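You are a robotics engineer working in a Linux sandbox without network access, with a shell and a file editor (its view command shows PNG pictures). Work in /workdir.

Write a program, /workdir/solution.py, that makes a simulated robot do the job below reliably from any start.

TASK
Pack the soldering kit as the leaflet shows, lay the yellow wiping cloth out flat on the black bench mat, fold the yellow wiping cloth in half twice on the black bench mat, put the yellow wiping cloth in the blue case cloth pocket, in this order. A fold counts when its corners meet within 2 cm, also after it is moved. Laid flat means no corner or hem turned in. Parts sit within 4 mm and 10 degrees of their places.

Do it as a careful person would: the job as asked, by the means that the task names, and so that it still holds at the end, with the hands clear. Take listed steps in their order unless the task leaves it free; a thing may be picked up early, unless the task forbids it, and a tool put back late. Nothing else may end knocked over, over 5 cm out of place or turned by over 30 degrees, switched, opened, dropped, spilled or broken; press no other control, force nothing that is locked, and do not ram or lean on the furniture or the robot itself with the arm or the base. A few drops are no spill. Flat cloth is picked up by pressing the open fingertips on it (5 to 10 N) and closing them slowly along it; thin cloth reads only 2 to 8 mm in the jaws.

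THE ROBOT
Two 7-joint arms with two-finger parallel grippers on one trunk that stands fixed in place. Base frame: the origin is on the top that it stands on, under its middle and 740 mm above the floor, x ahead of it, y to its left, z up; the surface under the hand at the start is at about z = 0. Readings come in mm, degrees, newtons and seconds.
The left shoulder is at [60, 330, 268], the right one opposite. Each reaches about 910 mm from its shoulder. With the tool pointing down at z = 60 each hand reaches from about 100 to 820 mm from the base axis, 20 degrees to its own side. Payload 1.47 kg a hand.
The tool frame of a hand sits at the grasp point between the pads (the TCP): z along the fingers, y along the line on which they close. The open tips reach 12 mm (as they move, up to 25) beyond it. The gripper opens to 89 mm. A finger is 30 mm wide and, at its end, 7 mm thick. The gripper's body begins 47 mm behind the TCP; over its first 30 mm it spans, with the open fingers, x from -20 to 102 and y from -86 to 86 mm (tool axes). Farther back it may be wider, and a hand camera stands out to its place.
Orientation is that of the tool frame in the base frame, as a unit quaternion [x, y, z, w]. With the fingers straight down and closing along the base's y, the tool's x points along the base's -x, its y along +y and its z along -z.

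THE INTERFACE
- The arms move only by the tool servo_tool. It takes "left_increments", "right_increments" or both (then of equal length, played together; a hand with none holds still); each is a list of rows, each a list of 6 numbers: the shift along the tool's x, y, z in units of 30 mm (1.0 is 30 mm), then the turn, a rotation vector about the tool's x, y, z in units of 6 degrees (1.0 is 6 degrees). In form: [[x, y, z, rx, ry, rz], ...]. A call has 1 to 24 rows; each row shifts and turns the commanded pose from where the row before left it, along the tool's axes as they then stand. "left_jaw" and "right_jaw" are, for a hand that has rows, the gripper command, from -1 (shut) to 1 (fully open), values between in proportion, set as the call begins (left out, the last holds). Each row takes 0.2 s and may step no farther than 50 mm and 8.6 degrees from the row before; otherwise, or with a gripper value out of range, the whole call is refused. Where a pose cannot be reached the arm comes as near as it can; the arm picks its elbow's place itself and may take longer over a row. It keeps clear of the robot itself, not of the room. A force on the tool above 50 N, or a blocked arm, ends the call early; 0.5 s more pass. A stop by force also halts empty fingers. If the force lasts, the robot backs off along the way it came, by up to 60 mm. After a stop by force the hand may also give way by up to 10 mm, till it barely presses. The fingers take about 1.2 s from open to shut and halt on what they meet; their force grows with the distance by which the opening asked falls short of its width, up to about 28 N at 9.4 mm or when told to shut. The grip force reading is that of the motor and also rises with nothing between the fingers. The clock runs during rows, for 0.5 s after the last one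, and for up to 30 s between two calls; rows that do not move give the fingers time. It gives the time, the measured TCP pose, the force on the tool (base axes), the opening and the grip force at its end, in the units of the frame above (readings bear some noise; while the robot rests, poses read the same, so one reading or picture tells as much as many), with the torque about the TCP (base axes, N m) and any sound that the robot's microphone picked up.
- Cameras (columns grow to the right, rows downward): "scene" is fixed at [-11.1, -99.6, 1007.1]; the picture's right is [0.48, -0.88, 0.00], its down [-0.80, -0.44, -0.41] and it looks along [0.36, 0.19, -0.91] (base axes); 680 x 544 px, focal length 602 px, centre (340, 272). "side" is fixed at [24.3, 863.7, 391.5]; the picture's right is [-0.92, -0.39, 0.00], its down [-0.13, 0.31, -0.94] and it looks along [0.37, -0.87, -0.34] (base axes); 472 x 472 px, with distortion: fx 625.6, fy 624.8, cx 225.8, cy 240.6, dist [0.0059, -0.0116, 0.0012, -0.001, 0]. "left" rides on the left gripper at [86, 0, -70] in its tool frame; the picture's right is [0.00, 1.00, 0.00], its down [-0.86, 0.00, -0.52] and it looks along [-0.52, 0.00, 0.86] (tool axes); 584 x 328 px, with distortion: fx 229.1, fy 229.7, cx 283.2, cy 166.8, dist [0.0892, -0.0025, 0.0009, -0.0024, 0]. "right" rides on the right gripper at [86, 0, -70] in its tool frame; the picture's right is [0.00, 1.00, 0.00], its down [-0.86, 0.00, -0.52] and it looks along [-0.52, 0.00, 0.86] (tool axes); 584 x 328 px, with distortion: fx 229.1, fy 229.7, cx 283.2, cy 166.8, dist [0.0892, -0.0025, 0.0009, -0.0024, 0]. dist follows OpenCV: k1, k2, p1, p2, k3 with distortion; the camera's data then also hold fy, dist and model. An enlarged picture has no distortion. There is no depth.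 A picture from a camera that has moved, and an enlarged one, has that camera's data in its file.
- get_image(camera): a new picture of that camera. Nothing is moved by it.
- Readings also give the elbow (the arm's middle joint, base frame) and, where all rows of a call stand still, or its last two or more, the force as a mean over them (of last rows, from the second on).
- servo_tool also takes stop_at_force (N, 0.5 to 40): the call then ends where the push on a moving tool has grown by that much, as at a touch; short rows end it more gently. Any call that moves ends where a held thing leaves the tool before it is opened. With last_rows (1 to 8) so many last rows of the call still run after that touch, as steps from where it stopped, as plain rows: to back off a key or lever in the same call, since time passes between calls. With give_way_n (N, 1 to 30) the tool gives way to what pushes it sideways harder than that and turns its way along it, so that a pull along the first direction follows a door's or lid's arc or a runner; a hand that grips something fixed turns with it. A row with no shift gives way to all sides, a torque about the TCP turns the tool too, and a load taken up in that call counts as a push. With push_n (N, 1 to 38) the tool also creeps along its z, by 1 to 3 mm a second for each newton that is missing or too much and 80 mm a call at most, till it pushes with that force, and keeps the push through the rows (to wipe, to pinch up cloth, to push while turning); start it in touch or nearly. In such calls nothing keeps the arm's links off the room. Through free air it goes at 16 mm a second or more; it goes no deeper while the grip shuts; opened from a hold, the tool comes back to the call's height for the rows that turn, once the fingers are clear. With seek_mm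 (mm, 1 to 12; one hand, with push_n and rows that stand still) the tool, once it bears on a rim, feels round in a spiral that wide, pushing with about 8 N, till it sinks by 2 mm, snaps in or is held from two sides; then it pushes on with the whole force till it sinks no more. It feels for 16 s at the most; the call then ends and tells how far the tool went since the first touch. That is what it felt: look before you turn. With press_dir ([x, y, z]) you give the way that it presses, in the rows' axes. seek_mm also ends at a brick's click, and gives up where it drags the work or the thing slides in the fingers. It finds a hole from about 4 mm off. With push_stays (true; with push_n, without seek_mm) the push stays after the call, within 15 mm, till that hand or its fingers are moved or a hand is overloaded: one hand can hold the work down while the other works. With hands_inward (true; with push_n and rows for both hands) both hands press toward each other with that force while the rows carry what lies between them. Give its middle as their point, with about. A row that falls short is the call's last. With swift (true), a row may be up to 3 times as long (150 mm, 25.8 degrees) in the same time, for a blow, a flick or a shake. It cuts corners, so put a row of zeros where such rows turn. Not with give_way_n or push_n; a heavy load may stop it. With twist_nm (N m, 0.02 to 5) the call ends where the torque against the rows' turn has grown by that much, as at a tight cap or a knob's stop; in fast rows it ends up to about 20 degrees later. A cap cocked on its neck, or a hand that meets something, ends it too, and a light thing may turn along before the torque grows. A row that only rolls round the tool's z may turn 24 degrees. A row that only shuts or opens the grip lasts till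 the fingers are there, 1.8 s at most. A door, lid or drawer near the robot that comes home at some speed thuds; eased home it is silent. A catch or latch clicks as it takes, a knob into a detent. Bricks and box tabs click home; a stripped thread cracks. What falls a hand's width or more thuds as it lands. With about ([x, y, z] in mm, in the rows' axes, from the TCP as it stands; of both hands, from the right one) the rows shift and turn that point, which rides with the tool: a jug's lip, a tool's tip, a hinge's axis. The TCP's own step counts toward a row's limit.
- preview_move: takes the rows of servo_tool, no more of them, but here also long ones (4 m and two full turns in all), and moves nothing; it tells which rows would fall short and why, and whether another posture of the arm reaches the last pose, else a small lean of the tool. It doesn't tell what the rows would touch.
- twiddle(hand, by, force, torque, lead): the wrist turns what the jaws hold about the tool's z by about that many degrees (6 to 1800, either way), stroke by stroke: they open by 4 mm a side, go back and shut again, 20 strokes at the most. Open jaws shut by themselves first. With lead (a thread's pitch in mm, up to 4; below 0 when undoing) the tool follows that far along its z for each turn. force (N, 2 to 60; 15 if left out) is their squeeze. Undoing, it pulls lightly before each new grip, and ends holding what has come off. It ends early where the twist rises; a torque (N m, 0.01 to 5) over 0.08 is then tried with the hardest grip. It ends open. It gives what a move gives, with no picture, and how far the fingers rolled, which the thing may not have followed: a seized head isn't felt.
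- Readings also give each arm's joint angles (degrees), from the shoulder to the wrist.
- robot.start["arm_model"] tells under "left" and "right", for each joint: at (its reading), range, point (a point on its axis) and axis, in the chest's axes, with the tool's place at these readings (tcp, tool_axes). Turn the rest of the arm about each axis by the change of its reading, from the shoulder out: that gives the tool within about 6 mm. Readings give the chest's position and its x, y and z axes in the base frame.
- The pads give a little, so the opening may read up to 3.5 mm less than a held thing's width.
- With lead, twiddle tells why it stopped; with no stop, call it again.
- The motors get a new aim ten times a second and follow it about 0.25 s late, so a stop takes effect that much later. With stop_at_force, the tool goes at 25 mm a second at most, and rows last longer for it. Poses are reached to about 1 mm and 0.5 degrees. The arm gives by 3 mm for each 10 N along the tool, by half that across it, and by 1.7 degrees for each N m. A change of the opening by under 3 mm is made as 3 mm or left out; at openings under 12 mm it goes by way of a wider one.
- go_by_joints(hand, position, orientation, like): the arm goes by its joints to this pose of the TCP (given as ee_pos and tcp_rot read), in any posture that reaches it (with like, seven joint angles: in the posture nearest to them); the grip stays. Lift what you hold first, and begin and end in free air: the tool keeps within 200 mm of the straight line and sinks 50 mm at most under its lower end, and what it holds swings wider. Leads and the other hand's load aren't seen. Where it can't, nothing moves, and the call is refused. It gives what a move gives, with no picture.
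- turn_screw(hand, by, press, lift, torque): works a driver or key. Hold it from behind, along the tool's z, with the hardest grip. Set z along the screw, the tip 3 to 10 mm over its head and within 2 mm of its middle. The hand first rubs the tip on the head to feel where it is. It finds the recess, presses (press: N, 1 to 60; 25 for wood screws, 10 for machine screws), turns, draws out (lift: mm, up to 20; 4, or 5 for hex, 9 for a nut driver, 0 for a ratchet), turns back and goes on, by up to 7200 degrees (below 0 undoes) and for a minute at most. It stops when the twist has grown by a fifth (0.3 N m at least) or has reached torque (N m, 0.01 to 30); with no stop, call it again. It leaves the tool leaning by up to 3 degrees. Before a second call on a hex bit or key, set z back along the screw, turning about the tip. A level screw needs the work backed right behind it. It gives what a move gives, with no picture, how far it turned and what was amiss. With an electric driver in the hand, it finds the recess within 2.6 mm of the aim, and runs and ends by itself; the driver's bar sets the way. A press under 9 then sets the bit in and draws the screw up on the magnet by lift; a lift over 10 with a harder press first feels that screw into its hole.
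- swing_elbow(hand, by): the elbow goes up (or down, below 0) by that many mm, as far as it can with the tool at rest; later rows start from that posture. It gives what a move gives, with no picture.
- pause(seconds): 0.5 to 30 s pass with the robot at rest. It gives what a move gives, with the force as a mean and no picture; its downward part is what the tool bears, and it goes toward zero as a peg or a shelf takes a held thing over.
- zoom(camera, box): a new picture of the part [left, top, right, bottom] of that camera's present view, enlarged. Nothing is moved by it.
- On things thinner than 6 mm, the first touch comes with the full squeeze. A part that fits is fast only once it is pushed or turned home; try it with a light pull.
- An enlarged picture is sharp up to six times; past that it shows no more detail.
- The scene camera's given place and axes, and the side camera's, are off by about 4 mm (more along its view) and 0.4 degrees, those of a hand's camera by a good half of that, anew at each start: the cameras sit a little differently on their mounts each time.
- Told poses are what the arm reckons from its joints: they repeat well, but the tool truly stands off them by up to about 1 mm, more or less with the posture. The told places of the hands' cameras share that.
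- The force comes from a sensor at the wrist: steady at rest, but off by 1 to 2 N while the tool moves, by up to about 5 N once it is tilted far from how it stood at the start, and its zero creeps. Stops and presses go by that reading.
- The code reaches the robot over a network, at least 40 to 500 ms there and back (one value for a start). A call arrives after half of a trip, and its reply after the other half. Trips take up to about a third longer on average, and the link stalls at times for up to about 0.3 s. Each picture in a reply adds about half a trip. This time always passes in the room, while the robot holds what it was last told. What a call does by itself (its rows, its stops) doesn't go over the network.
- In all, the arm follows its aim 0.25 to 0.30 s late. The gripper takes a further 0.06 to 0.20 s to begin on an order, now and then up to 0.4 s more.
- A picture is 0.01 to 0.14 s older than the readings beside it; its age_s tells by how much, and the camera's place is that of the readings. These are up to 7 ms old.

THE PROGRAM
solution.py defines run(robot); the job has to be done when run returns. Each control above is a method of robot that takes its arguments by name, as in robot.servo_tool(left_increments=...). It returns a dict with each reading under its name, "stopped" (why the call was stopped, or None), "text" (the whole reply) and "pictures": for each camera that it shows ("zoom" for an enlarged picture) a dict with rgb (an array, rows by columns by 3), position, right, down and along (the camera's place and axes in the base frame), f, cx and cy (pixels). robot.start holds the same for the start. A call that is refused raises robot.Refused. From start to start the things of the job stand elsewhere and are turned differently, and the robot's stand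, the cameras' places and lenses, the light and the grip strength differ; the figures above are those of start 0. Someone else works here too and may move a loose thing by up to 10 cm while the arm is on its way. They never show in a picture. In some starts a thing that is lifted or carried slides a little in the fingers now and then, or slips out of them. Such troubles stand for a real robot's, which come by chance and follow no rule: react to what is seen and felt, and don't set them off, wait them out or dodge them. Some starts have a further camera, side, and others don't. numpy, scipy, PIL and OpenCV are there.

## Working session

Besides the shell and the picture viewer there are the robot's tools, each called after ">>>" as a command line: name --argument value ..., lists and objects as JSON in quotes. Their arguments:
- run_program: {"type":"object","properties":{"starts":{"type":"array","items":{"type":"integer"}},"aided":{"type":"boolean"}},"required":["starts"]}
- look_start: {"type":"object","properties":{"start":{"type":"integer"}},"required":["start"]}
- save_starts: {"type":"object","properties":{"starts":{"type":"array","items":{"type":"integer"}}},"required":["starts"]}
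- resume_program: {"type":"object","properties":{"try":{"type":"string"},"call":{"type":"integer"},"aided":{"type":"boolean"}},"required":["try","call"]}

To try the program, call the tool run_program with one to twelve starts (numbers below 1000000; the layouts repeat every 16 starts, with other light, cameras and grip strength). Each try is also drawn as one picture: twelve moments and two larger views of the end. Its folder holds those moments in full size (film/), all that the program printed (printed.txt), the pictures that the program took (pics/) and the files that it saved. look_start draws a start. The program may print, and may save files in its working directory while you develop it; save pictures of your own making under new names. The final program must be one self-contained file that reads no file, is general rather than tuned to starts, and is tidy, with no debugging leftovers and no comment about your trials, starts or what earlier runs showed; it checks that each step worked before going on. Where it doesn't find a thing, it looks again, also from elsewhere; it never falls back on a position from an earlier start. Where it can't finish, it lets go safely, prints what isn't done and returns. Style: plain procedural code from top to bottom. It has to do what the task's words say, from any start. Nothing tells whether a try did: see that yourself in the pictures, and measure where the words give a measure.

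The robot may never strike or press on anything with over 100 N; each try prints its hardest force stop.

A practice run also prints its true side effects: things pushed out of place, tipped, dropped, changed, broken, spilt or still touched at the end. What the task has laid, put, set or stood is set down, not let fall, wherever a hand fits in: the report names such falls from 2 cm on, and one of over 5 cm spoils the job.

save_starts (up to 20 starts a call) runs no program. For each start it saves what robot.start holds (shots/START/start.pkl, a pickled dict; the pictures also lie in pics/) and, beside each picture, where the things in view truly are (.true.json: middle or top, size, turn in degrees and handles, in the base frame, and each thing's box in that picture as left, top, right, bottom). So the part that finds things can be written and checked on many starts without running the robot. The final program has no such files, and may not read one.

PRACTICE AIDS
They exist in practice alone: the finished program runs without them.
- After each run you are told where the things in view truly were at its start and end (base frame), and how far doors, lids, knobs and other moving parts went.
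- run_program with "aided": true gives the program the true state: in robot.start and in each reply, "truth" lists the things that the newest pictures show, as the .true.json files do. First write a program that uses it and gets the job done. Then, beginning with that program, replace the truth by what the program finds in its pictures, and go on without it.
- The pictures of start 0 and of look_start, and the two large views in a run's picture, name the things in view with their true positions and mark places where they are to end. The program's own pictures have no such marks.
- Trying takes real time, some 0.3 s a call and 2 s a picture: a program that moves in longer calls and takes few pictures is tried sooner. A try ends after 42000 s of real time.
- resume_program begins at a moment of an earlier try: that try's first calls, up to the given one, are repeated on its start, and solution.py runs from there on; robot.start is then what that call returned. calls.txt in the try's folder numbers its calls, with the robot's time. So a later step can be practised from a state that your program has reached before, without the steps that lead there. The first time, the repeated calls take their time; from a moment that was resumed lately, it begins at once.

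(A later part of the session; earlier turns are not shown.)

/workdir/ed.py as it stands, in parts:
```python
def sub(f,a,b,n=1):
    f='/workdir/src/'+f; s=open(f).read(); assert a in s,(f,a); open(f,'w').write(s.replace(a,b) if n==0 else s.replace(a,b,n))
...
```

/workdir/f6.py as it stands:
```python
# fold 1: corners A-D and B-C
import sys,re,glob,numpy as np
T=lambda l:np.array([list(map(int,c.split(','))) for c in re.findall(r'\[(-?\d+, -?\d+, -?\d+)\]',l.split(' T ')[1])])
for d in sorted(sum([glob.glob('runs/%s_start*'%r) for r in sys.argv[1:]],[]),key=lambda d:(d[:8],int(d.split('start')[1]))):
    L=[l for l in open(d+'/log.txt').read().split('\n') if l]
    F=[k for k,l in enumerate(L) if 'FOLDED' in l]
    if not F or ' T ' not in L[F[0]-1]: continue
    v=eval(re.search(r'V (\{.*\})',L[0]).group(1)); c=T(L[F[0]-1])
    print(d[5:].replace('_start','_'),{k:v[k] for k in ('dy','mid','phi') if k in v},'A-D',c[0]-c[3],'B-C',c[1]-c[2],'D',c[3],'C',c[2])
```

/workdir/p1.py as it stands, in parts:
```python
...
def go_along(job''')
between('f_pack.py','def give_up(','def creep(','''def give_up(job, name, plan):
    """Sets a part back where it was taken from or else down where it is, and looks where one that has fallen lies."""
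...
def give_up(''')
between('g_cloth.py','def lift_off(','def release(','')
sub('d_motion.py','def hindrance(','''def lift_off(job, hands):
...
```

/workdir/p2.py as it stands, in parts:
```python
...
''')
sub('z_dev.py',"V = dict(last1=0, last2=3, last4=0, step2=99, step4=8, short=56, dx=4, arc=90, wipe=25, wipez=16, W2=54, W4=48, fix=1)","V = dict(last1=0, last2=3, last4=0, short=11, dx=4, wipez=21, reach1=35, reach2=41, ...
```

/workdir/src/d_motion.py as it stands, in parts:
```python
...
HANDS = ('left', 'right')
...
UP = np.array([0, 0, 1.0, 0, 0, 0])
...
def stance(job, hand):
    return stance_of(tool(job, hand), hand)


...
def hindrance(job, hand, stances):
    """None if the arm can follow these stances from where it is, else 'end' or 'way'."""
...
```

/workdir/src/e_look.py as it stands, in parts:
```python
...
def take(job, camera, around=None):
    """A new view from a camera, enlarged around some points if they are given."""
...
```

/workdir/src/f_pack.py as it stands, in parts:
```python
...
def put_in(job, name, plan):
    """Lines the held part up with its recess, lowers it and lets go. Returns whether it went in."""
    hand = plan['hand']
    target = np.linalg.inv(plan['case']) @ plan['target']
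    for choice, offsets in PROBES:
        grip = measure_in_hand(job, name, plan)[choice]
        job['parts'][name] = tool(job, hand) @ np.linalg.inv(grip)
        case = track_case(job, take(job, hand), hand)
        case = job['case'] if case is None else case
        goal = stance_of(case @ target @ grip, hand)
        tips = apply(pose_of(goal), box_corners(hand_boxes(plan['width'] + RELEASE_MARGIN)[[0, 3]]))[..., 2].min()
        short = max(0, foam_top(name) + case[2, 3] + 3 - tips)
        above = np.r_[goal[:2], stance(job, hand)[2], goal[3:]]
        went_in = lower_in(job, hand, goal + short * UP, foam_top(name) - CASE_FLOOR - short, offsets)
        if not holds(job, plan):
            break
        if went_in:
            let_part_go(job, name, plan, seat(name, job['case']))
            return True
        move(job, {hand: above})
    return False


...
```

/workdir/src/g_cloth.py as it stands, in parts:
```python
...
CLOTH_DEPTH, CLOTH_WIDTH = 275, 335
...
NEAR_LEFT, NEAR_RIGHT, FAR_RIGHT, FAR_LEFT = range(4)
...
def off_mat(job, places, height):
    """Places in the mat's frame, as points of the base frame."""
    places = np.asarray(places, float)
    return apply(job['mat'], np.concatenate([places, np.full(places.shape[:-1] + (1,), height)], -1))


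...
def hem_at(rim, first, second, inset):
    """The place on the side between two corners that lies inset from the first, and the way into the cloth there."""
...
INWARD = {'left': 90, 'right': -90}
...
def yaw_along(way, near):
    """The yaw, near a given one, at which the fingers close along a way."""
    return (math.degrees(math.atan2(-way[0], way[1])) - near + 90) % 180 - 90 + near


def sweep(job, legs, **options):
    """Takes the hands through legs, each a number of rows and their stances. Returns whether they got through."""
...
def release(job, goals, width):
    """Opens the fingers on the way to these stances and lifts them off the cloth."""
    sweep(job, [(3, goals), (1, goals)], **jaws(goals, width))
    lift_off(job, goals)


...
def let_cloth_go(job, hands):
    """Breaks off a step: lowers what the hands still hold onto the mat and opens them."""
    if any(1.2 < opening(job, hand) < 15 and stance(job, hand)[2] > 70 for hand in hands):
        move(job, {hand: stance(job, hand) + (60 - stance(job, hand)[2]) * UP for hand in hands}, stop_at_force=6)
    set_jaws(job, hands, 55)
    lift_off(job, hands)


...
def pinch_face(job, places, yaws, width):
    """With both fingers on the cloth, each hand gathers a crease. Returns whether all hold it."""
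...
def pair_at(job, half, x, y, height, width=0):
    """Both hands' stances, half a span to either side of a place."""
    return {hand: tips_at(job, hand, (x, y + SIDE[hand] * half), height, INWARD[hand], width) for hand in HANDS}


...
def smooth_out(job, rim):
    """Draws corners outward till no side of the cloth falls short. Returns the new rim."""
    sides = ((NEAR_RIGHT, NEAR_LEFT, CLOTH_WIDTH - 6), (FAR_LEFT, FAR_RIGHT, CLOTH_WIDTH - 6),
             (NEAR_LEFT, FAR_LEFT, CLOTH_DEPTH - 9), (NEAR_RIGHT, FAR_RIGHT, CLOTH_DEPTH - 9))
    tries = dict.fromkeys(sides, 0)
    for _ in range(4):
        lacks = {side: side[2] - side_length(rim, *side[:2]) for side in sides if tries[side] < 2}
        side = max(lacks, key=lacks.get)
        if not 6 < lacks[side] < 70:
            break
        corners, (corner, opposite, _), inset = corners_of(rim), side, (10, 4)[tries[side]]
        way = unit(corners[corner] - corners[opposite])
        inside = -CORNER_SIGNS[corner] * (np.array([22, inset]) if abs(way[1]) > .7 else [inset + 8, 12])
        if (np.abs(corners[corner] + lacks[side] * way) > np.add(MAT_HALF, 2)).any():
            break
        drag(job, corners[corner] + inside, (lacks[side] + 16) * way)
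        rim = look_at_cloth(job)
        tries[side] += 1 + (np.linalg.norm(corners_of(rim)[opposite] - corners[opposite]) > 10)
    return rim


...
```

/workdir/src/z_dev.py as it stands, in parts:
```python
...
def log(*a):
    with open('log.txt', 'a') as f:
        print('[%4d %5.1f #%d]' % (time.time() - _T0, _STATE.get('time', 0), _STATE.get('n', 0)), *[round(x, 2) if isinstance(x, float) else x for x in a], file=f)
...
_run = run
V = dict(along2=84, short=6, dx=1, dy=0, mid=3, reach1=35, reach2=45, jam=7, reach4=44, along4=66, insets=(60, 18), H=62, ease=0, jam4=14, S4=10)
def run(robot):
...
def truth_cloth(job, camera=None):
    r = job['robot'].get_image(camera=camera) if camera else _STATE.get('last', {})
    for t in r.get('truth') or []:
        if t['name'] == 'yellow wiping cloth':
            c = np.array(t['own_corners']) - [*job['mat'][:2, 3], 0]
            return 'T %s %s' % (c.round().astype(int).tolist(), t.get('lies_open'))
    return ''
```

```bash
cd /workdir; python3 f1.py 048 049 051 052 054 2>&1 | sed 's/  */ /g' | cut -c1-175
```

```text
048_1920 l x135.2 y 19.0 o0 42.0 sh 0.5/ 0 f11.0 2.4| r x132.9 y 20.5 o0 40.8 sh 2.4/11 f10.8 2.4| AD [19 20 15] BC [-7 18 0] 118 133 
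048_1937 l x134.2 y 19.9 o0 41.3 sh 2.9/ 4 f11.0 2.4| r x134.9 y 20.3 o0 41.6 sh 2.9/ 4 f 8.9 2.4| AD [-4 6 2] BC [-5 9 2] 138 135 
048_1954 l x138.0 y 22.4 o0 40.8 sh 2.9/ 5 f12.6 2.3| r x138.3 y 22.1 o0 41.1 sh 3.1/ 4 f10.7 2.3| AD [-4 8 1] BC [-4 11 1] 139 136 
048_1971 l x131.9 y 22.8 o0 42.8 sh 2.8/ 5 f13.9 2.5| r x130.4 y 17.3 o0 41.5 sh 3.5/ 4 f 8.5 2.5| AD [-6 -4 3] BC [-8 3 15] 141 130 
048_1988 l x134.8 y 22.0 o0 41.6 sh 2.8/ 5 f11.2 2.4| r x133.7 y 21.5 o0 41.6 sh 2.8/ 5 f10.4 2.4| AD [-4 6 5] BC [-4 8 1] 138 136 
048_2005 l x135.6 y 22.2 o0 41.7 sh 2.7/12 f10.3 2.4| r x134.3 y 20.3 o0 42.0 sh 2.7/ 6 f 8.4 2.4| AD [-3 5 6] BC [-3 7 2] 138 137 
048_2022 l x140.1 y 19.4 o0 41.6 sh 2.4/11 f10.5 2.4| r x136.5 y 22.9 o0 42.0 sh 2.4/27 f10.9 2.4| AD [-5 11 2] BC [-5 11 1] 137 136 
048_2057 l x138.2 y 20.3 o0 42.0 sh 2.4/28 f10.6 2.0| r x135.6 y 19.4 o0 41.6 sh 2.8/ 7 f10.4 2.4| AD [-13 2 6] BC [-4 9 2] 127 137 
048_2074 l x134.8 y 22.7 o0 41.6 sh 3.2/ 4 f10.1 2.3| r x134.6 y 19.4 o0 41.9 sh 2.9/ 2 f11.2 2.3| AD [-5 4 3] BC [-5 8 2] 139 135 
048_2091 l x132.5 y 22.8 o0 41.6 sh 2.9/ 8 f 9.4 2.3| r x134.5 y 19.9 o0 41.6 sh 2.9/ 7 f 8.9 2.3| AD [-5 4 5] BC [-3 4 1] 138 138 
048_2111 l x137.1 y 22.4 o0 40.8 sh 2.9/ 4 f 8.3 2.3| r x135.9 y 19.4 o0 42.0 sh 2.9/ 7 f11.0 2.3| AD [-5 3 5] BC [-5 7 1] 137 137 
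049_2304 l x139.9 y 22.5 o0 41.5 sh 2.4/28 f10.5 2.4| r x139.5 y 19.1 o0 42.0 sh 2.4/11 f12.0 2.4| AD [-4 3 4] BC [-3 5 2] 138 136 
049_2321 l x135.5 y 21.3 o0 41.2 sh 1.9/11 f11.2 1.9| r x135.6 y 20.6 o0 46.8 sh 2.9/ 6 f 5.5 2.4| AD [0 7 5] BC [-29 6 2] 126 125 
049_2338 l x137.8 y 22.0 o0 42.1 sh 2.9/11 f10.4 2.3| r x134.9 y 20.9 o0 41.6 sh 2.9/ 6 f12.9 2.3| AD [ 3 13 4] BC [-6 16 1] 125 134 
049_2355 l x134.0 y 13.1 o0 46.4 sh 2.9/ 6 f 8.2 2.3| r x134.3 y 23.0 o0 41.2 sh 2.9/ 7 f10.3 2.3| AD [-4 6 4] BC [-4 7 1] 139 136 
049_2372 l x136.6 y 22.0 o0 42.0 sh 2.8/ 6 f11.3 2.4| r x137.7 y 20.5 o0 42.0 sh 3.1/ 4 f10.4 2.4| AD [-9 6 5] BC [-5 11 2] 130 134 
049_2389 l x138.4 y 23.7 o0 41.1 sh 2.4/28 f 9.6 2.4| r x138.6 y 20.0 o0 42.0 sh 2.7/10 f 9.5 2.4| AD [-4 4 6] BC [-4 10 2] 127 136 
049_2406 l x138.1 y 17.9 o0 40.8 sh 2.3/22 f12.1 2.3| r x137.6 y 21.4 o0 41.6 sh 2.9/ 3 f 9.6 2.3| AD [-5 8 2] BC [-4 11 1] 140 136 
049_2423 l x138.5 y 24.4 o0 41.1 sh 2.7/ 4 f 8.6 2.4| r x136.5 y 15.2 o0 41.7 sh 2.7/ 8 f12.7 2.4| AD [-3 7 4] BC [-3 12 1] 139 135 
049_2441 l x134.5 y 22.5 o0 41.2 sh 2.8/ 8 f 8.9 2.4| r x133.1 y 14.9 o0 42.0 sh 2.8/ 6 f10.5 2.4| AD [-26 12 0] BC [-4 12 2] 138 135 
049_2458 l x138.9 y 19.5 o0 40.9 sh 2.3/28 f 8.8 2.3| r x137.0 y 20.8 o0 41.6 sh 2.6/ 6 f 9.4 2.3| AD [-4 6 3] BC [-3 9 2] 140 135 
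049_2495 l x136.7 y 21.8 o0 41.6 sh 2.8/ 6 f 9.3 2.4| r x133.4 y 22.1 o0 41.6 sh 2.8/ 6 f10.9 2.4| AD [-3 3 5] BC [-4 7 2] 137 135 
051_2688 l x135.8 y 19.2 o0 41.6 sh 2.8/ 5 f11.2 2.4| r x135.2 y 18.8 o0 41.6 sh 2.8/ 5 f11.0 2.4| AD [-6 3 5] BC [-5 4 2] 137 139 
051_2725 l x136.8 y 23.1 o0 41.0 sh 2.7/ 6 f 9.4 2.3| r x137.8 y 19.2 o0 41.0 sh 2.3/10 f 8.7 2.3| AD [-4 8 5] BC [-25 6 -3] 137 121 
051_2767 l x135.8 y 35.4 o0 41.2 sh 3.3/ 6 f 9.4 2.3| r x138.6 y 16.3 o0 40.9 sh 2.6/ 5 f11.3 2.3| AD [-9 7 1] BC [-16 0 2] 138 134 
051_2776 l x133.6 y 22.4 o0 41.2 sh 0.0/20 f 8.6 2.4| r x137.3 y 22.7 o0 41.2 sh 2.8/ 6 f 9.3 2.4| AD [-7 8 1] BC [-2 8 0] 141 138 
051_2797 l x138.4 y 20.5 o0 41.8 sh 2.5/11 f11.0 2.5| r x138.2 y 20.3 o0 41.8 sh 2.9/ 3 f11.6 2.5| AD [-3 5 4] BC [-3 6 2] 138 137 
051_2814 l x138.3 y 17.8 o0 41.2 sh 2.8/ 5 f10.7 2.3| r x133.8 y 22.1 o0 42.3 sh 2.3/24 f 8.4 2.3| AD [-3 -4 7] BC [21 -6 1] 138 143 
051_2818 l x138.8 y 21.9 o0 42.0 sh 2.5/27 f 9.5 2.5| r x137.4 y 19.3 o0 42.4 sh 2.5/ 8 f11.3 2.5| AD [-4 1 8] BC [-4 4 1] 136 139 
051_2839 l x138.2 y 17.3 o0 41.6 sh 2.9/12 f10.9 2.3| r x135.7 y 19.4 o0 42.0 sh 3.2/ 4 f12.5 2.3| AD [-14 4 5] BC [-1 5 0] 132 137 
051_2857 l x140.8 y 21.7 o0 41.6 sh 3.6/ 3 f11.9 2.4| r x137.5 y 19.8 o0 42.0 sh 2.8/ 8 f10.4 2.4| AD [-10 6 4] BC [-4 10 2] 131 134 
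051_2874 l x138.5 y 19.4 o0 41.3 sh 2.4/27 f 8.4 2.4| r x136.9 y 19.1 o0 41.3 sh 2.4/27 f 6.5 2.4| AD [-3 3 6] BC [-4 2 1] 138 141 
052_2880 l x136.8 y 23.8 o0 41.6 sh 2.7/ 4 f12.5 2.3| r x132.9 y 18.1 o0 41.6 sh 2.7/ 8 f 7.1 2.3| AD [-12 4 2] BC [-2 7 1] 133 138 
052_2899 l x134.0 y 21.1 o0 41.8 sh 2.9/ 7 f11.7 2.5| r x133.8 y 17.1 o0 41.8 sh 2.9/ 7 f10.5 2.5| AD [-4 6 7] BC [-3 11 2] 137 135 
052_2917 l x136.4 y 24.3 o0 40.8 sh 2.7/ 6 f10.3 2.4| r x136.9 y 16.9 o0 41.5 sh 2.7/ 7 f10.9 2.4| AD [-5 4 5] BC [-9 1 1] 139 129 
052_2939 l x136.9 y 21.7 o0 41.2 sh 2.8/ 5 f 9.8 2.4| r x137.4 y 21.2 o0 42.0 sh 2.8/ 5 f11.9 2.4| AD [-7 -1 3] BC [-1 2 1] 137 137 
052_2959 l x135.0 y 21.3 o0 41.2 sh 2.8/11 f10.1 2.4| r x136.5 y 19.2 o0 42.0 sh 2.4/28 f12.2 2.4| AD [-2 4 6] BC [-2 6 1] 137 138 
052_2968 l x138.5 y 16.6 o0 41.7 sh 2.3/10 f12.2 2.3| r x137.6 y 17.4 o0 42.1 sh 2.7/ 9 f 8.8 2.3| AD [-5 4 4] BC [-4 7 -2] 137 135 
052_2989 l x137.7 y 18.3 o0 41.1 sh 3.3/ 2 f 8.2 2.4| r x136.2 y 22.5 o0 42.9 sh 2.9/ 8 f16.5 2.4| AD [-6 1 2] BC [-2 3 2] 141 140 
052_3006 l x137.9 y 19.0 o0 41.6 sh 2.7/ 4 f 9.7 2.4| r x135.9 y 22.2 o0 41.3 sh 2.7/ 5 f 9.2 2.4| AD [-2 6 5] BC [-2 8 2] 137 137 
052_3010 l x136.6 y 22.9 o0 41.3 sh 2.6/ 6 f10.9 1.9| r x137.4 y 20.6 o0 42.9 sh 2.9/10 f13.3 2.6| AD [-16 58 -17] BC [-3 5 1] 125 136 
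052_3031 l x137.4 y 21.1 o0 41.6 sh 2.8/ 7 f 9.7 2.4| r x137.1 y 20.9 o0 41.6 sh 2.4/10 f 9.6 2.4| AD [-4 5 5] BC [-2 7 2] 137 140 
052_3049 l x134.7 y 25.0 o0 42.0 sh 4.3/ 5 f 8.8 2.4| r x135.5 y 15.1 o0 41.5 sh 2.9/10 f10.9 2.4| AD [-3 3 4] BC [-3 13 2] 137 137 
052_3066 l x137.1 y 16.6 o0 41.3 sh 2.9/ 7 f 9.0 2.6| r x134.5 y 19.3 o0 40.6 sh 2.9/ 5 f11.5 2.6| AD [-13 6 5] BC [-3 7 2] 129 138 
054_3083 l x138.3 y 23.3 o0 41.6 sh 2.8/ 4 f 9.7 2.4| r x137.1 y 17.2 o0 42.4 sh 2.8/ 9 f11.7 2.4| AD [-13 -2 3] BC [-3 3 2] 134 140 
054_3101 l x138.6 y 20.3 o0 42.0 sh 2.4/28 f10.7 2.4| r x139.3 y 16.9 o0 41.7 sh 2.7/ 4 f10.6 2.4| AD [-5 2 2] BC [-2 8 1] 139 136 
054_3118 l x134.5 y 21.4 o0 46.7 sh 2.9/ 6 f 9.9 2.3| r x134.8 y 19.9 o0 49.9 sh 2.3/12 f 8.4 2.3| AD [-9 -6 6] BC [ 18 -11 -8] 139 143 
054_3141 l x140.2 y 23.6 o0 42.0 sh 2.4/11 f11.2 2.4| r x138.8 y 19.5 o0 42.0 sh 2.4/29 f11.7 2.4| AD [-5 0 6] BC [-2 3 2] 137 140 
054_3155 l x136.4 y 24.5 o0 41.1 sh 2.7/ 5 f10.8 2.4| r x137.0 y 18.4 o0 41.1 sh 2.7/ 8 f10.3 2.4| AD [-40 -8 2] BC [-2 -4 1] 153 141 
054_3183 l x139.3 y 21.9 o0 41.5 sh 2.9/ 4 f10.6 2.4| r x136.0 y 21.4 o0 41.5 sh 2.4/26 f 9.9 2.4| AD [-4 -1 6] BC [-2 0 2] 136 138 
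054_3192 l x137.8 y 21.9 o0 42.0 sh 2.9/ 5 f10.8 2.3| r x137.5 y 17.1 o0 41.2 sh 2.9/ 6 f11.3 2.3| AD [-5 1 4] BC [-2 8 1] 136 138 
054_3201 l x139.4 y 23.4 o0 41.6 sh 2.9/ 6 f11.7 2.6| r x137.0 y 20.4 o0 41.9 sh 2.6/10 f 8.8 2.6| AD [ 0 -7 6] BC [16 -5 -9] 125 142 
054_3220 l x137.1 y 24.0 o0 41.9 sh 2.9/ 8 f11.1 2.3| r x135.8 y 19.0 o0 41.6 sh 2.9/ 9 f10.9 2.3| AD [-4 2 6] BC [-4 7 2] 139 138 
054_3238 l x138.1 y 24.4 o0 41.7 sh 2.3/28 f10.6 2.3| r x137.0 y 17.5 o0 41.7 sh 2.7/ 6 f 8.9 2.3| AD [-6 3 4] BC [-3 8 2] 137 135 
054_3260 l x138.7 y 20.2 o0 42.0 sh 2.9/ 4 f 8.7 2.4| r x138.6 y 21.2 o0 42.0 sh 2.4/11 f12.9 2.4| AD [-6 2 7] BC [-2 9 2] 138 138 
```

```bash
cd /workdir; python3 f6.py 035 037 038 040 041 042 2>&1 | sed 's/  */ /g; s/\[ /[/g' | cut -c1-120 | awk '{print}' | cut -d' ' -f1- | sed -E "s/ D \[.*//" | paste - - | column -t -s$'\t' | cut -c1-170; for f in runs/052*/log.txt; do echo -n "$(echo $f | cut -c15-18) "; head -1 $f | grep -o "'insets': ([0-9, ]*)\|'yawr': -*[0-9]*" | tr '\n' ' '; awk '/PACKED/{f=1} f&&/cloth \[/{l=$0; if(!p && index($0,"0.9")){p=1; sub(/.* T /,""); print}}' $f; done
```

```text
2880 'yawr': -270 'insets': (60, 60) [[-139, 160, 5], [-135, -152, 3], [144, -169, 3], [139, 163, 3]] 0.95
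2899 'yawr': -90 'insets': (44, 44) [[-134, 165, 12], [-137, -151, 3], [136, -170, 3], [139, 165, 3]] 0.97
2917 'yawr': -270 'insets': (60, 60) [[-138, 163, 6], [-137, -154, 3], [142, -168, 3], [141, 164, 3]] 0.96
2939 'yawr': -90 'insets': (44, 44) [[-137, 161, 4], [-137, -159, 3], [140, -172, 3], [139, 162, 4]] 0.97
2959 'yawr': -270 'insets': (60, 60) [[-139, 152, 10], [-137, -148, 3], [141, -171, 3], [139, 164, 3]] 0.93
2968 'yawr': -270 'insets': (76, 76) [[-143, 151, 10], [-131, -158, 3], [129, -142, 3], [127, 144, 3]] 0.91
2989 'yawr': -270 'insets': (60, 60) [[-135, 155, 9], [-135, -155, 3], [144, -170, 3], [141, 161, 3]] 0.95
3006 'yawr': -90 'insets': (44, 44) [[-133, 157, 12], [-137, -152, 3], [137, -170, 3], [140, 163, 3]] 0.95
3010 'yawr': -270 'insets': (76, 76) [[-141, 152, 8], [-135, -151, 3], [145, -167, 3], [136, 150, 4]] 0.94
3031 'yawr': -270 'insets': (60, 60) [[-140, 153, 9], [-136, -153, 3], [143, -167, 3], [134, 161, 15]] 0.95
3049 'yawr': -90 'insets': (44, 44) [[-137, 166, 5], [-137, -156, 3], [138, -168, 3], [138, 165, 8]] 0.97
3066 'yawr': -270 'insets': (76, 76) [[-140, 144, 8], [-134, -155, 3], [145, -165, 3], [139, 161, 4]] 0.95bash: column: command not found
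```

```bash
cd /workdir; python3 f6.py 035 037 038 040 041 042 2>&1 | sed -E "s/  */ /g; s/\[ /[/g; s/ D \[.*//; s/\{[^}]*\} //; s/A-D //; s/B-C //" | paste - - - | cut -c1-170
```

```text
035_0 [-3 -2 -11] [-1 5 -1]	035_5 [-3 -4 -17] [-5 3 0]	035_14 [2 4 -2] [-3 2 0]
035_15 [-2 2 0] [-4 0 0]	035_17 [-2 9 -1] [-1 5 -1]	035_19 [-2 5 0] [-5 3 0]
035_20 [1 -1 -1] [-3 1 0]	035_27 [1 4 -2] [-3 2 0]	035_38 [0 3 -2] [-4 1 0]
035_39 [2 -7 -16] [0 6 -2]	035_40 [1 -4 -15] [-2 6 0]	037_10 [-3 5 3] [-3 9 2]
037_12 [-5 6 2] [-2 6 1]	037_16 [-4 7 2] [-4 6 2]	037_21 [-3 8 2] [-8 8 0]
037_33 [-5 8 1] [-5 9 1]	037_43 [-20 -3 1] [-2 -1 2]	037_46 [-4 5 3] [-3 7 1]
038_66 [-9 8 2] [-5 8 2]	038_69 [-30 11 -2] [-4 6 1]	038_77 [-14 5 3] [-24 6 -11]
038_81 [-3 9 2] [-7 8 1]	038_95 [-3 8 2] [-7 8 2]	038_100 [-4 9 1] [-4 10 2]
038_102 [-5 11 1] [-6 11 2]	038_107 [-4 7 2] [-4 8 2]	038_115 [-2 7 1] [-5 8 2]
038_119 [21 23 -10] [-5 19 0]	038_121 [20 22 -10] [-6 20 0]	040_8 [0 9 -2] [-1 11 0]
040_49 [-2 15 -2] [15 15 0]	040_68 [0 7 -3] [0 8 -1]	040_90 [3 8 -2] [-1 6 -1]
040_99 [-1 10 -2] [-2 10 -1]	040_149 [-3 -3 0] [-14 -1 0]	040_175 [0 5 -2] [1 9 -1]
040_183 [-2 17 -2] [14 18 0]	041_1 [2 -1 -1] [-31 2 0]	041_22 [-1 10 -7] [-1 14 0]
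041_35 [3 0 -2] [-32 1 0]	041_52 [29 11 -2] [12 13 0]	041_69 [3 11 -3] [1 13 0]
041_87 [-1 3 -1] [-13 5 0]	041_105 [1 10 -2] [-4 11 0]	041_122 [-2 12 -4] [-2 14 0]
041_139 [0 11 -4] [0 14 0]	041_156 [-1 9 -3] [-2 12 0]	041_174 [1 9 -2] [-3 10 0]
041_191 [-1 9 -5] [-2 10 -1]	042_19 [1 9 -7] [-2 11 0]	042_56 [2 12 -4] [-1 11 0]
042_70 [-2 7 -4] [-1 8 -1]	042_91 [0 7 -3] [-1 8 -1]	042_103 [1 10 -5] [-2 10 0]
042_121 [0 8 -5] [-1 4 -1]	042_140 [-4 13 -8] [-1 11 -1]	042_159 [0 9 -6] [-2 8 0]
042_173 [-1 8 1] [-1 8 -1]	042_176 [-20 1 -6] [-33 2 0]	
```

```bash
cd /workdir; cat ed.py; cat build.sh; python3 - <<'P'
import sys; sys.path.insert(0,'/workdir')
from ed import sub
sub('f_pack.py' if False else 'f_pack.py', "zzzz", "zzzz") if False else None
P
sed -n 1,168p src/e_look.py
```

```text
def sub(f,a,b,n=1):
    f='/workdir/src/'+f; s=open(f).read(); assert a in s,(f,a); open(f,'w').write(s.replace(a,b) if n==0 else s.replace(a,b,n))
def between(f,a,b,new):
    f='/workdir/src/'+f; s=open(f).read(); i=s.index(a); j=s.index(b,i) if b else len(s); open(f,'w').write(s[:i]+new+s[j:])
#!/bin/sh
# build.sh [extra file]: development build (with logging); the final one leaves out z_dev
cd /workdir; cat src/[a-z]_*.py $1 > solution.py; python3 -c "import solution"

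# ---------------------------------------------------------------- looking

def take(job, camera, around=None):
    """A new view from a camera, enlarged around some points if they are given."""
    if around is None:
        picture = job['robot'].get_image(camera=camera)['pictures'][camera]
    else:
        whole = job['cameras'][camera]
        mounted = tool(job, camera) @ whole['pose'] if camera in HANDS else whole['pose']
        pixels, size = project(whole, around, mounted), np.array(whole['rgb'].shape[1::-1])
        half = np.minimum(max(*(np.ptp(pixels, axis=0) / size), 1 / 6), 1) * size / 2
        middle = np.clip((pixels.min(0) + pixels.max(0)) / 2, half, size - half)
        box = [int(value) for value in np.r_[middle - half, middle + half]]
        picture = job['robot'].zoom(camera=camera, box=box)['pictures']['zoom']
    return prepare(picture, job['gains'][camera], job['mounts'][camera])


def hiding(job, hand=None):
    """The solids that may hide some of the case: the parts and a looking hand's fingers."""
    solids = [apply(pose, hull_of(name)) for name, pose in job['parts'].items()]
    if hand in HANDS:
        solids += list(apply(tool(job, hand), box_corners(hand_boxes(opening(job, hand))[:6])))
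    return solids


def view_stance(hand, place, yaw, height):
    """A stance from which the hand's camera looks down on a place."""
    back = turn('z', yaw) @ [.4 * (height + 70) - 86, 0, 0]
    return np.r_[place[:2] - back[:2], height, yaw, 0, 0]


def survey_case(job):
    """Finds the case and the mat, and with the case sets the cameras' errors right."""
    park(job)
    case = mat = None, 0
    for hand, y in ((None, 0), ('left', 300), ('left', 0), ('right', -300)):
        if hand:
            move(job, {hand: np.array([270, y, 380, 0, 0, 0.0])})
        view = take(job, hand or 'scene')
        park(job)
        case = surer(case, find_case(view))
        mat = surer(mat, find_mat(view, case[0])) if case[1] else mat
        if min(case[1], mat[1]) > .35:
            break
    if min(case[1], mat[1]) < .25:
        raise Unfinished('the case or the mat was not found')
    job['case'], job['mat'] = case[0], mat[0]

    foam = job['case'] @ frame((-80, 0, 0))
    views = []
    for yaw in (180, 90, 0):
        travel(job, 'left', view_stance('left', np.maximum(foam[:3, 3], [285, -np.inf, 0]), yaw, 175))
        views.append(take(job, 'left', block_around(foam, (105, 115), HIGH_FOAM)))
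    guess = find_case(views[-1])[0]
    job['case'], mount, support = snap(views, case_edges(), guess, (20, 20, 0, 0, 0, 5), 10, (2, 2, 2, .2, .2, .2))
    if support < .6:
        raise Unfinished('the case could not be measured')
    job['mounts']['left'] = mount
    park(job)
    calibrate(job, 'scene', (4, 4, 6, .4, .4, .4))
    travel(job, 'right', (*apply(job['case'], (-50, -150, 170)), -90, 45, 0))
    calibrate(job, 'right', (2, 2, 2, .2, .2, .2))


def calibrate(job, camera, freedom):
    view = take(job, camera, block_around(job['case'] @ frame((-70, 0, 0)), (115, 115), HIGH_FOAM))
    for reach in (20, 30, 12, 45):
        _, mount, support = snap([view], case_edges(hiding(job, camera)), job['case'], (0,) * 6, reach, freedom)
        log('calibrate', camera, support, mount[:3, 3])
        if support > .6:
            job['mounts'][camera] = job['mounts'][camera] @ mount
            return


def survey_mat(job):
    """Measures the cleared mat from close by, and with it sets the scene camera's error right once more."""
    park(job, ['right'])
    views, edges = [], mat_edges(job['case'])
    for y, yaw in ((-70, 0), (130, 90), (30, 180)):
        travel(job, 'left', view_stance('left', apply(job['mat'], (0, y, 0)), yaw, 250))
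        views.append(take(job, 'left', block_around(job['mat'], np.add(MAT_HALF, 20), MAT_TOP)))
    mat, _, support = snap(views, edges, job['mat'], (10, 10, 0, 0, 0, 2), 12, (1, 1, 1, .2, .2, .2))
    park(job)
    view = take(job, 'scene', block_around(job['mat'], np.add(MAT_HALF, 40), MAT_TOP))
    _, mount, agreement = snap([view], edges, mat, (0,) * 6, 12, (4, 4, 6, .4, .4, .4))
    log('mat', job['mat'][:2, 3], mat[:2, 3], heading(mat), support, agreement)
    if min(support, agreement) > .4:
        job['mat'], job['mounts']['scene'] = mat, job['mounts']['scene'] @ mount


def loose(job):
    return [name for name in PARTS if name not in job['packed']]


def resting_places(job, name):
    """Where a loose part may be: on or near the mat, after a fall also on the case, but not in another part."""
    places = lattice(*[np.arange(c, c + s, 3.0) for c, s in zip(BENCH_CORNER, BENCH_SIZE)], [MAT_TOP])
    x, y, _ = apply(np.linalg.inv(job['mat']), places).T
    possible = (x > -MAT_HALF[0] - 120) & (x < MAT_HALF[0] + 30) & (np.abs(y) < MAT_HALF[1] + 120)
    local = apply(np.linalg.inv(job['case']), places)
    on_case = (np.abs(local[:, :2]) < CASE_HALF).all(1)
    places[on_case, 2] = case_height(local[on_case]) - 2
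    places = places[np.where(on_case, name in job['dropped'], possible)]
    for each, pose in job['parts'].items():
        if each != name:
            for point in apply(pose, lattice([0], [0], np.linspace(10, PARTS[each]['size'][2] - 10, 8))):
                places = places[np.linalg.norm(places[:, :2] - point[:2], axis=1) > 15]
    return places


def track(job, view, name, least=.45):
    """Updates a part's pose from a view. Returns whether the view shows the part."""
    known = job['parts'].get(name)
    shown = known is not None and in_view(view, project(view, known[:3, 3]))
    found = refit(view, name, known, 5) if shown else (None, 0)
    if found[1] < (.9 if name in job['dropped'] else .6):
        places = resting_places(job, name)
        found = surer(found, find_part(view, name, places))
        if name in job['dropped'] or is_round(name) and found[1] < .3:
            found = surer(found, find_part(view, name, places, tipped=True))
    if .2 < found[1] < .6:
        pose, sure = refit(view, name, found[0], 5, uneven=True)
        found = surer(found, (pose, sure - .1))
    if found[1] > least:
        job['parts'][name] = head_first(view, name, found[0])
    return found[1] > least


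def track_case(job, view, camera):
    """The case's pose as a view shows it, or None. A case that has shifted is noted, with what it holds."""
    edges = case_edges(hiding(job, camera))
    case, _, support = snap([view], edges, job['case'], (4, 4, 1.5, .2, .2, 1), 5)
    if support < .45 and camera == 'scene':
        case, support = find_case(view, hiding(job))
    log('  case', support, case[:3, 3] - job['case'][:3, 3])
    if support < .45:
        return None
    if np.linalg.norm((case - job['case'])[:2, 3]) > 3.5:
        job['case'] = frame((*case[:2, 3], 0), turn('z', heading(case)))
        job['parts'].update({name: seat(name, job['case']) for name in job['packed']})
    return case


def lookouts(job):
    """Views of the mat and of the case from the hands' cameras, taken one by one as they are asked for."""
    for hand, base, place, yaw in (('left', 'mat', (-70, 30), 90), ('right', 'mat', (-70, -60), -90),
                                   ('left', 'mat', (0, 0), 0), ('left', 'case', (0, 0), 90)):
        park(job, [other(hand)])
        travel(job, hand, view_stance(hand, apply(job[base], (*place, 0)), yaw, 230))
        yield take(job, hand)


def survey_parts(job, names):
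    """Finds the named parts, from the scene camera or else from the hands' cameras. Returns the missing ones."""
    park(job)
    track_case(job, take(job, 'scene', block_around(job['case'], np.add(CASE_HALF, 100), 60)), 'scene')
    view = take(job, 'scene', block_around(job['mat'] @ frame((-20, 0, 0)), np.add(MAT_HALF, 30), 60))
    job['mat'] = surer((job['mat'], .3), find_mat(view, job['case']))[0]
    cloth = bench_map(view, mask(view, 'yellow'), BENCH_CORNER, tuple(BENCH_SIZE // 8), 8, 10) > .5
    cells = np.argwhere(cv2.morphologyEx(cloth.astype(np.uint8), cv2.MORPH_OPEN, np.ones((9, 9))))
    job['cloth'] = np.c_[cells * 8 + BENCH_CORNER, np.full(len(cells), 12)]
    missing = [name for name in names if not track(job, view, name)]
    for view in lookouts(job) if missing else ():
        missing = [name for name in missing if not track(job, view, name)]
        if not missing:
            break
    return missing
```

```bash
cd /workdir; cp -r src bak/src_054b 2>/dev/null; python3 - <<'P'
import sys; sys.path.insert(0,'/workdir')
from ed import sub
sub('f_pack.py', """        above = np.r_[goal[:2], stance(job, hand)[2], goal[3:]]
""", """        above = np.r_[goal[:2], stance(job, hand)[2], goal[3:]]
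        if hindrance(job, hand, [above, goal + short * UP]):
            job['reading'] = job['robot'].swing_elbow(hand=hand, by=-70)
            log('  swung', job['reading'][hand + '_elbow'])
""")
sub('g_cloth.py', "(NEAR_LEFT, FAR_LEFT, CLOTH_DEPTH - 9), (NEAR_RIGHT, FAR_RIGHT, CLOTH_DEPTH - 9))", "(NEAR_LEFT, FAR_LEFT, CLOTH_DEPTH - 4), (NEAR_RIGHT, FAR_RIGHT, CLOTH_DEPTH - 4))")
sub('z_dev.py', "V = dict(along2=84, short=6, dx=1, dy=0, mid=3, reach1=35, reach2=45, jam=7, reach4=44, along4=66,", "V = dict(along2=84, short=2, dx=1, dy=0, mid=3, reach1=35, reach2=38, jam=7, reach4=42, along4=52,")
P
cat > /tmp/e.py <<'P'
VARIANTS = [dict(along2=a, reach2=b, along4=c) for a, b, c in [
    (80, 37, 46), (86, 40, 52), (86, 37, 52), (80, 40, 46)]]

def corners_now(job, at):
    out = ''
    for hand, y in (('left', 165), ('right', -170)):
        take(job, hand, off_mat(job, [(at - 45, y - 45), (at + 45, y + 45), (at - 45, y + 45), (at + 45, y - 45)], 5))
        out = truth_cloth(job) or out
    return out

def hang_and_double(job, rim, width):
    places = {'left': hem_at(rim, NEAR_LEFT, FAR_LEFT, CLOTH_DEPTH / 2 - V['mid'])[0] - (0, 21),
              'right': hem_at(rim, NEAR_RIGHT, FAR_RIGHT, CLOTH_DEPTH / 2 - V['mid'])[0] + (0, 25)}
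    across = places['left'] - places['right']
    half = np.linalg.norm(across) / 2 - 1
    at = functools.partial(pair_at, job, half)
    hang, x = (CLOTH_DEPTH - width) / 2, -32
    E = x + hang + 22
    ways = {
        'base': (x, 3, [(2, (x + 13, 3, hang - 3)), (8, (x + hang - 18, -9, 35)), (4, (E, -9, 12))], 0),
        'dy0': (x, -3, [(2, (x + 13, -3, hang - 3)), (8, (x + hang - 18, -3, 35)), (4, (E, -3, 12))], 0),
        'brush': (x - 60, 3, [(2, (x - 47, 3, hang - 6)), (4, (x + 22, 3, hang - 14)), (7, (x + hang - 18, -9, 35)), (4, (E, -9, 12))], 0),
        'steep': (x - 10, 3, [(3, (x - 6, 3, hang - 16)), (7, (x + hang - 50, -9, 35)), (5, (E, -9, 12))], 0),
        'lowdrag': (x - 50, 3, [(2, (x - 37, 3, hang - 3)), (8, (x + hang - 68, -9, 35)), (4, (E - 50, -9, 16)), (4, (E, -9, 12))], 0),
        'slack': (x, 3, [(2, (x + 13, 3, hang - 3)), (8, (x + hang - 18, -9, 35)), (4, (E, -9, 12))], -7),
        'toward': (-x - 10, -9, [(2, (-x - 23, -9, hang - 3)), (8, (-x - hang + 8, 3, 35)), (4, (-E - 10, 3, 12))], 0),
        'middrag': (x - 60, 3, [(2, (x - 47, 3, hang - 3)), (5, (x + 10, -3, 65)), (4, (x + 70, -9, 62)), (2, (x + hang - 10, -9, 35)), (4, (E, -9, 12))], 0),
    }
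    def lay(name):
        x0, y0, legs, slack = ways[name]
        return (sweep(job, [(6, at(x0 + (20 if name != 'toward' else -20), y0, hang + 15)), (2, at(x0, y0, hang + 25)), (2, at(x0, y0, hang + 20))])
                and sweep(job, [(n, pair_at(job, half + slack, *p)) for n, p in legs]))
    if not (pinch_face(job, places, {hand: yaw_along(across, 0) + INWARD[hand] for hand in HANDS}, width)
            and sweep(job, [(8, at((places['left'][0] + places['right'][0]) / 2, 0, hang + 25))])):
        return let_cloth_go(job, HANDS)
    log('TRIAL hang', truth_cloth(job, 'scene'))
    scores = {}
    for name in ways:
        if not lay(name):
            log('TRIAL broke', name)
            return let_cloth_go(job, HANDS)
        t = corners_now(job, -15 if name != 'toward' else 5)
        log('TRIAL', name, t)
        if t and name != 'toward':
            c = np.array(eval(t[2:].rsplit(' ', 1)[0]))
            scores[name] = max(np.linalg.norm(c[0] - c[3] - [-3, 1, 4]), np.linalg.norm(c[1] - c[2] - [-3, 3, 2]))
    best = min(scores, key=scores.get) if scores else 'base'
    if lay(best):
        log('TRIAL final', best, corners_now(job, -15))
        release(job, at(x + hang + 37, -9, 11, width + 3), width + 3)
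    else:
        let_cloth_go(job, HANDS)
P
./build.sh /tmp/e.py && python3 mock.py 14 2>&1 | tail -5
```

```text
Not done: the cloth is not in the pocket
14 ok, sim 673
```

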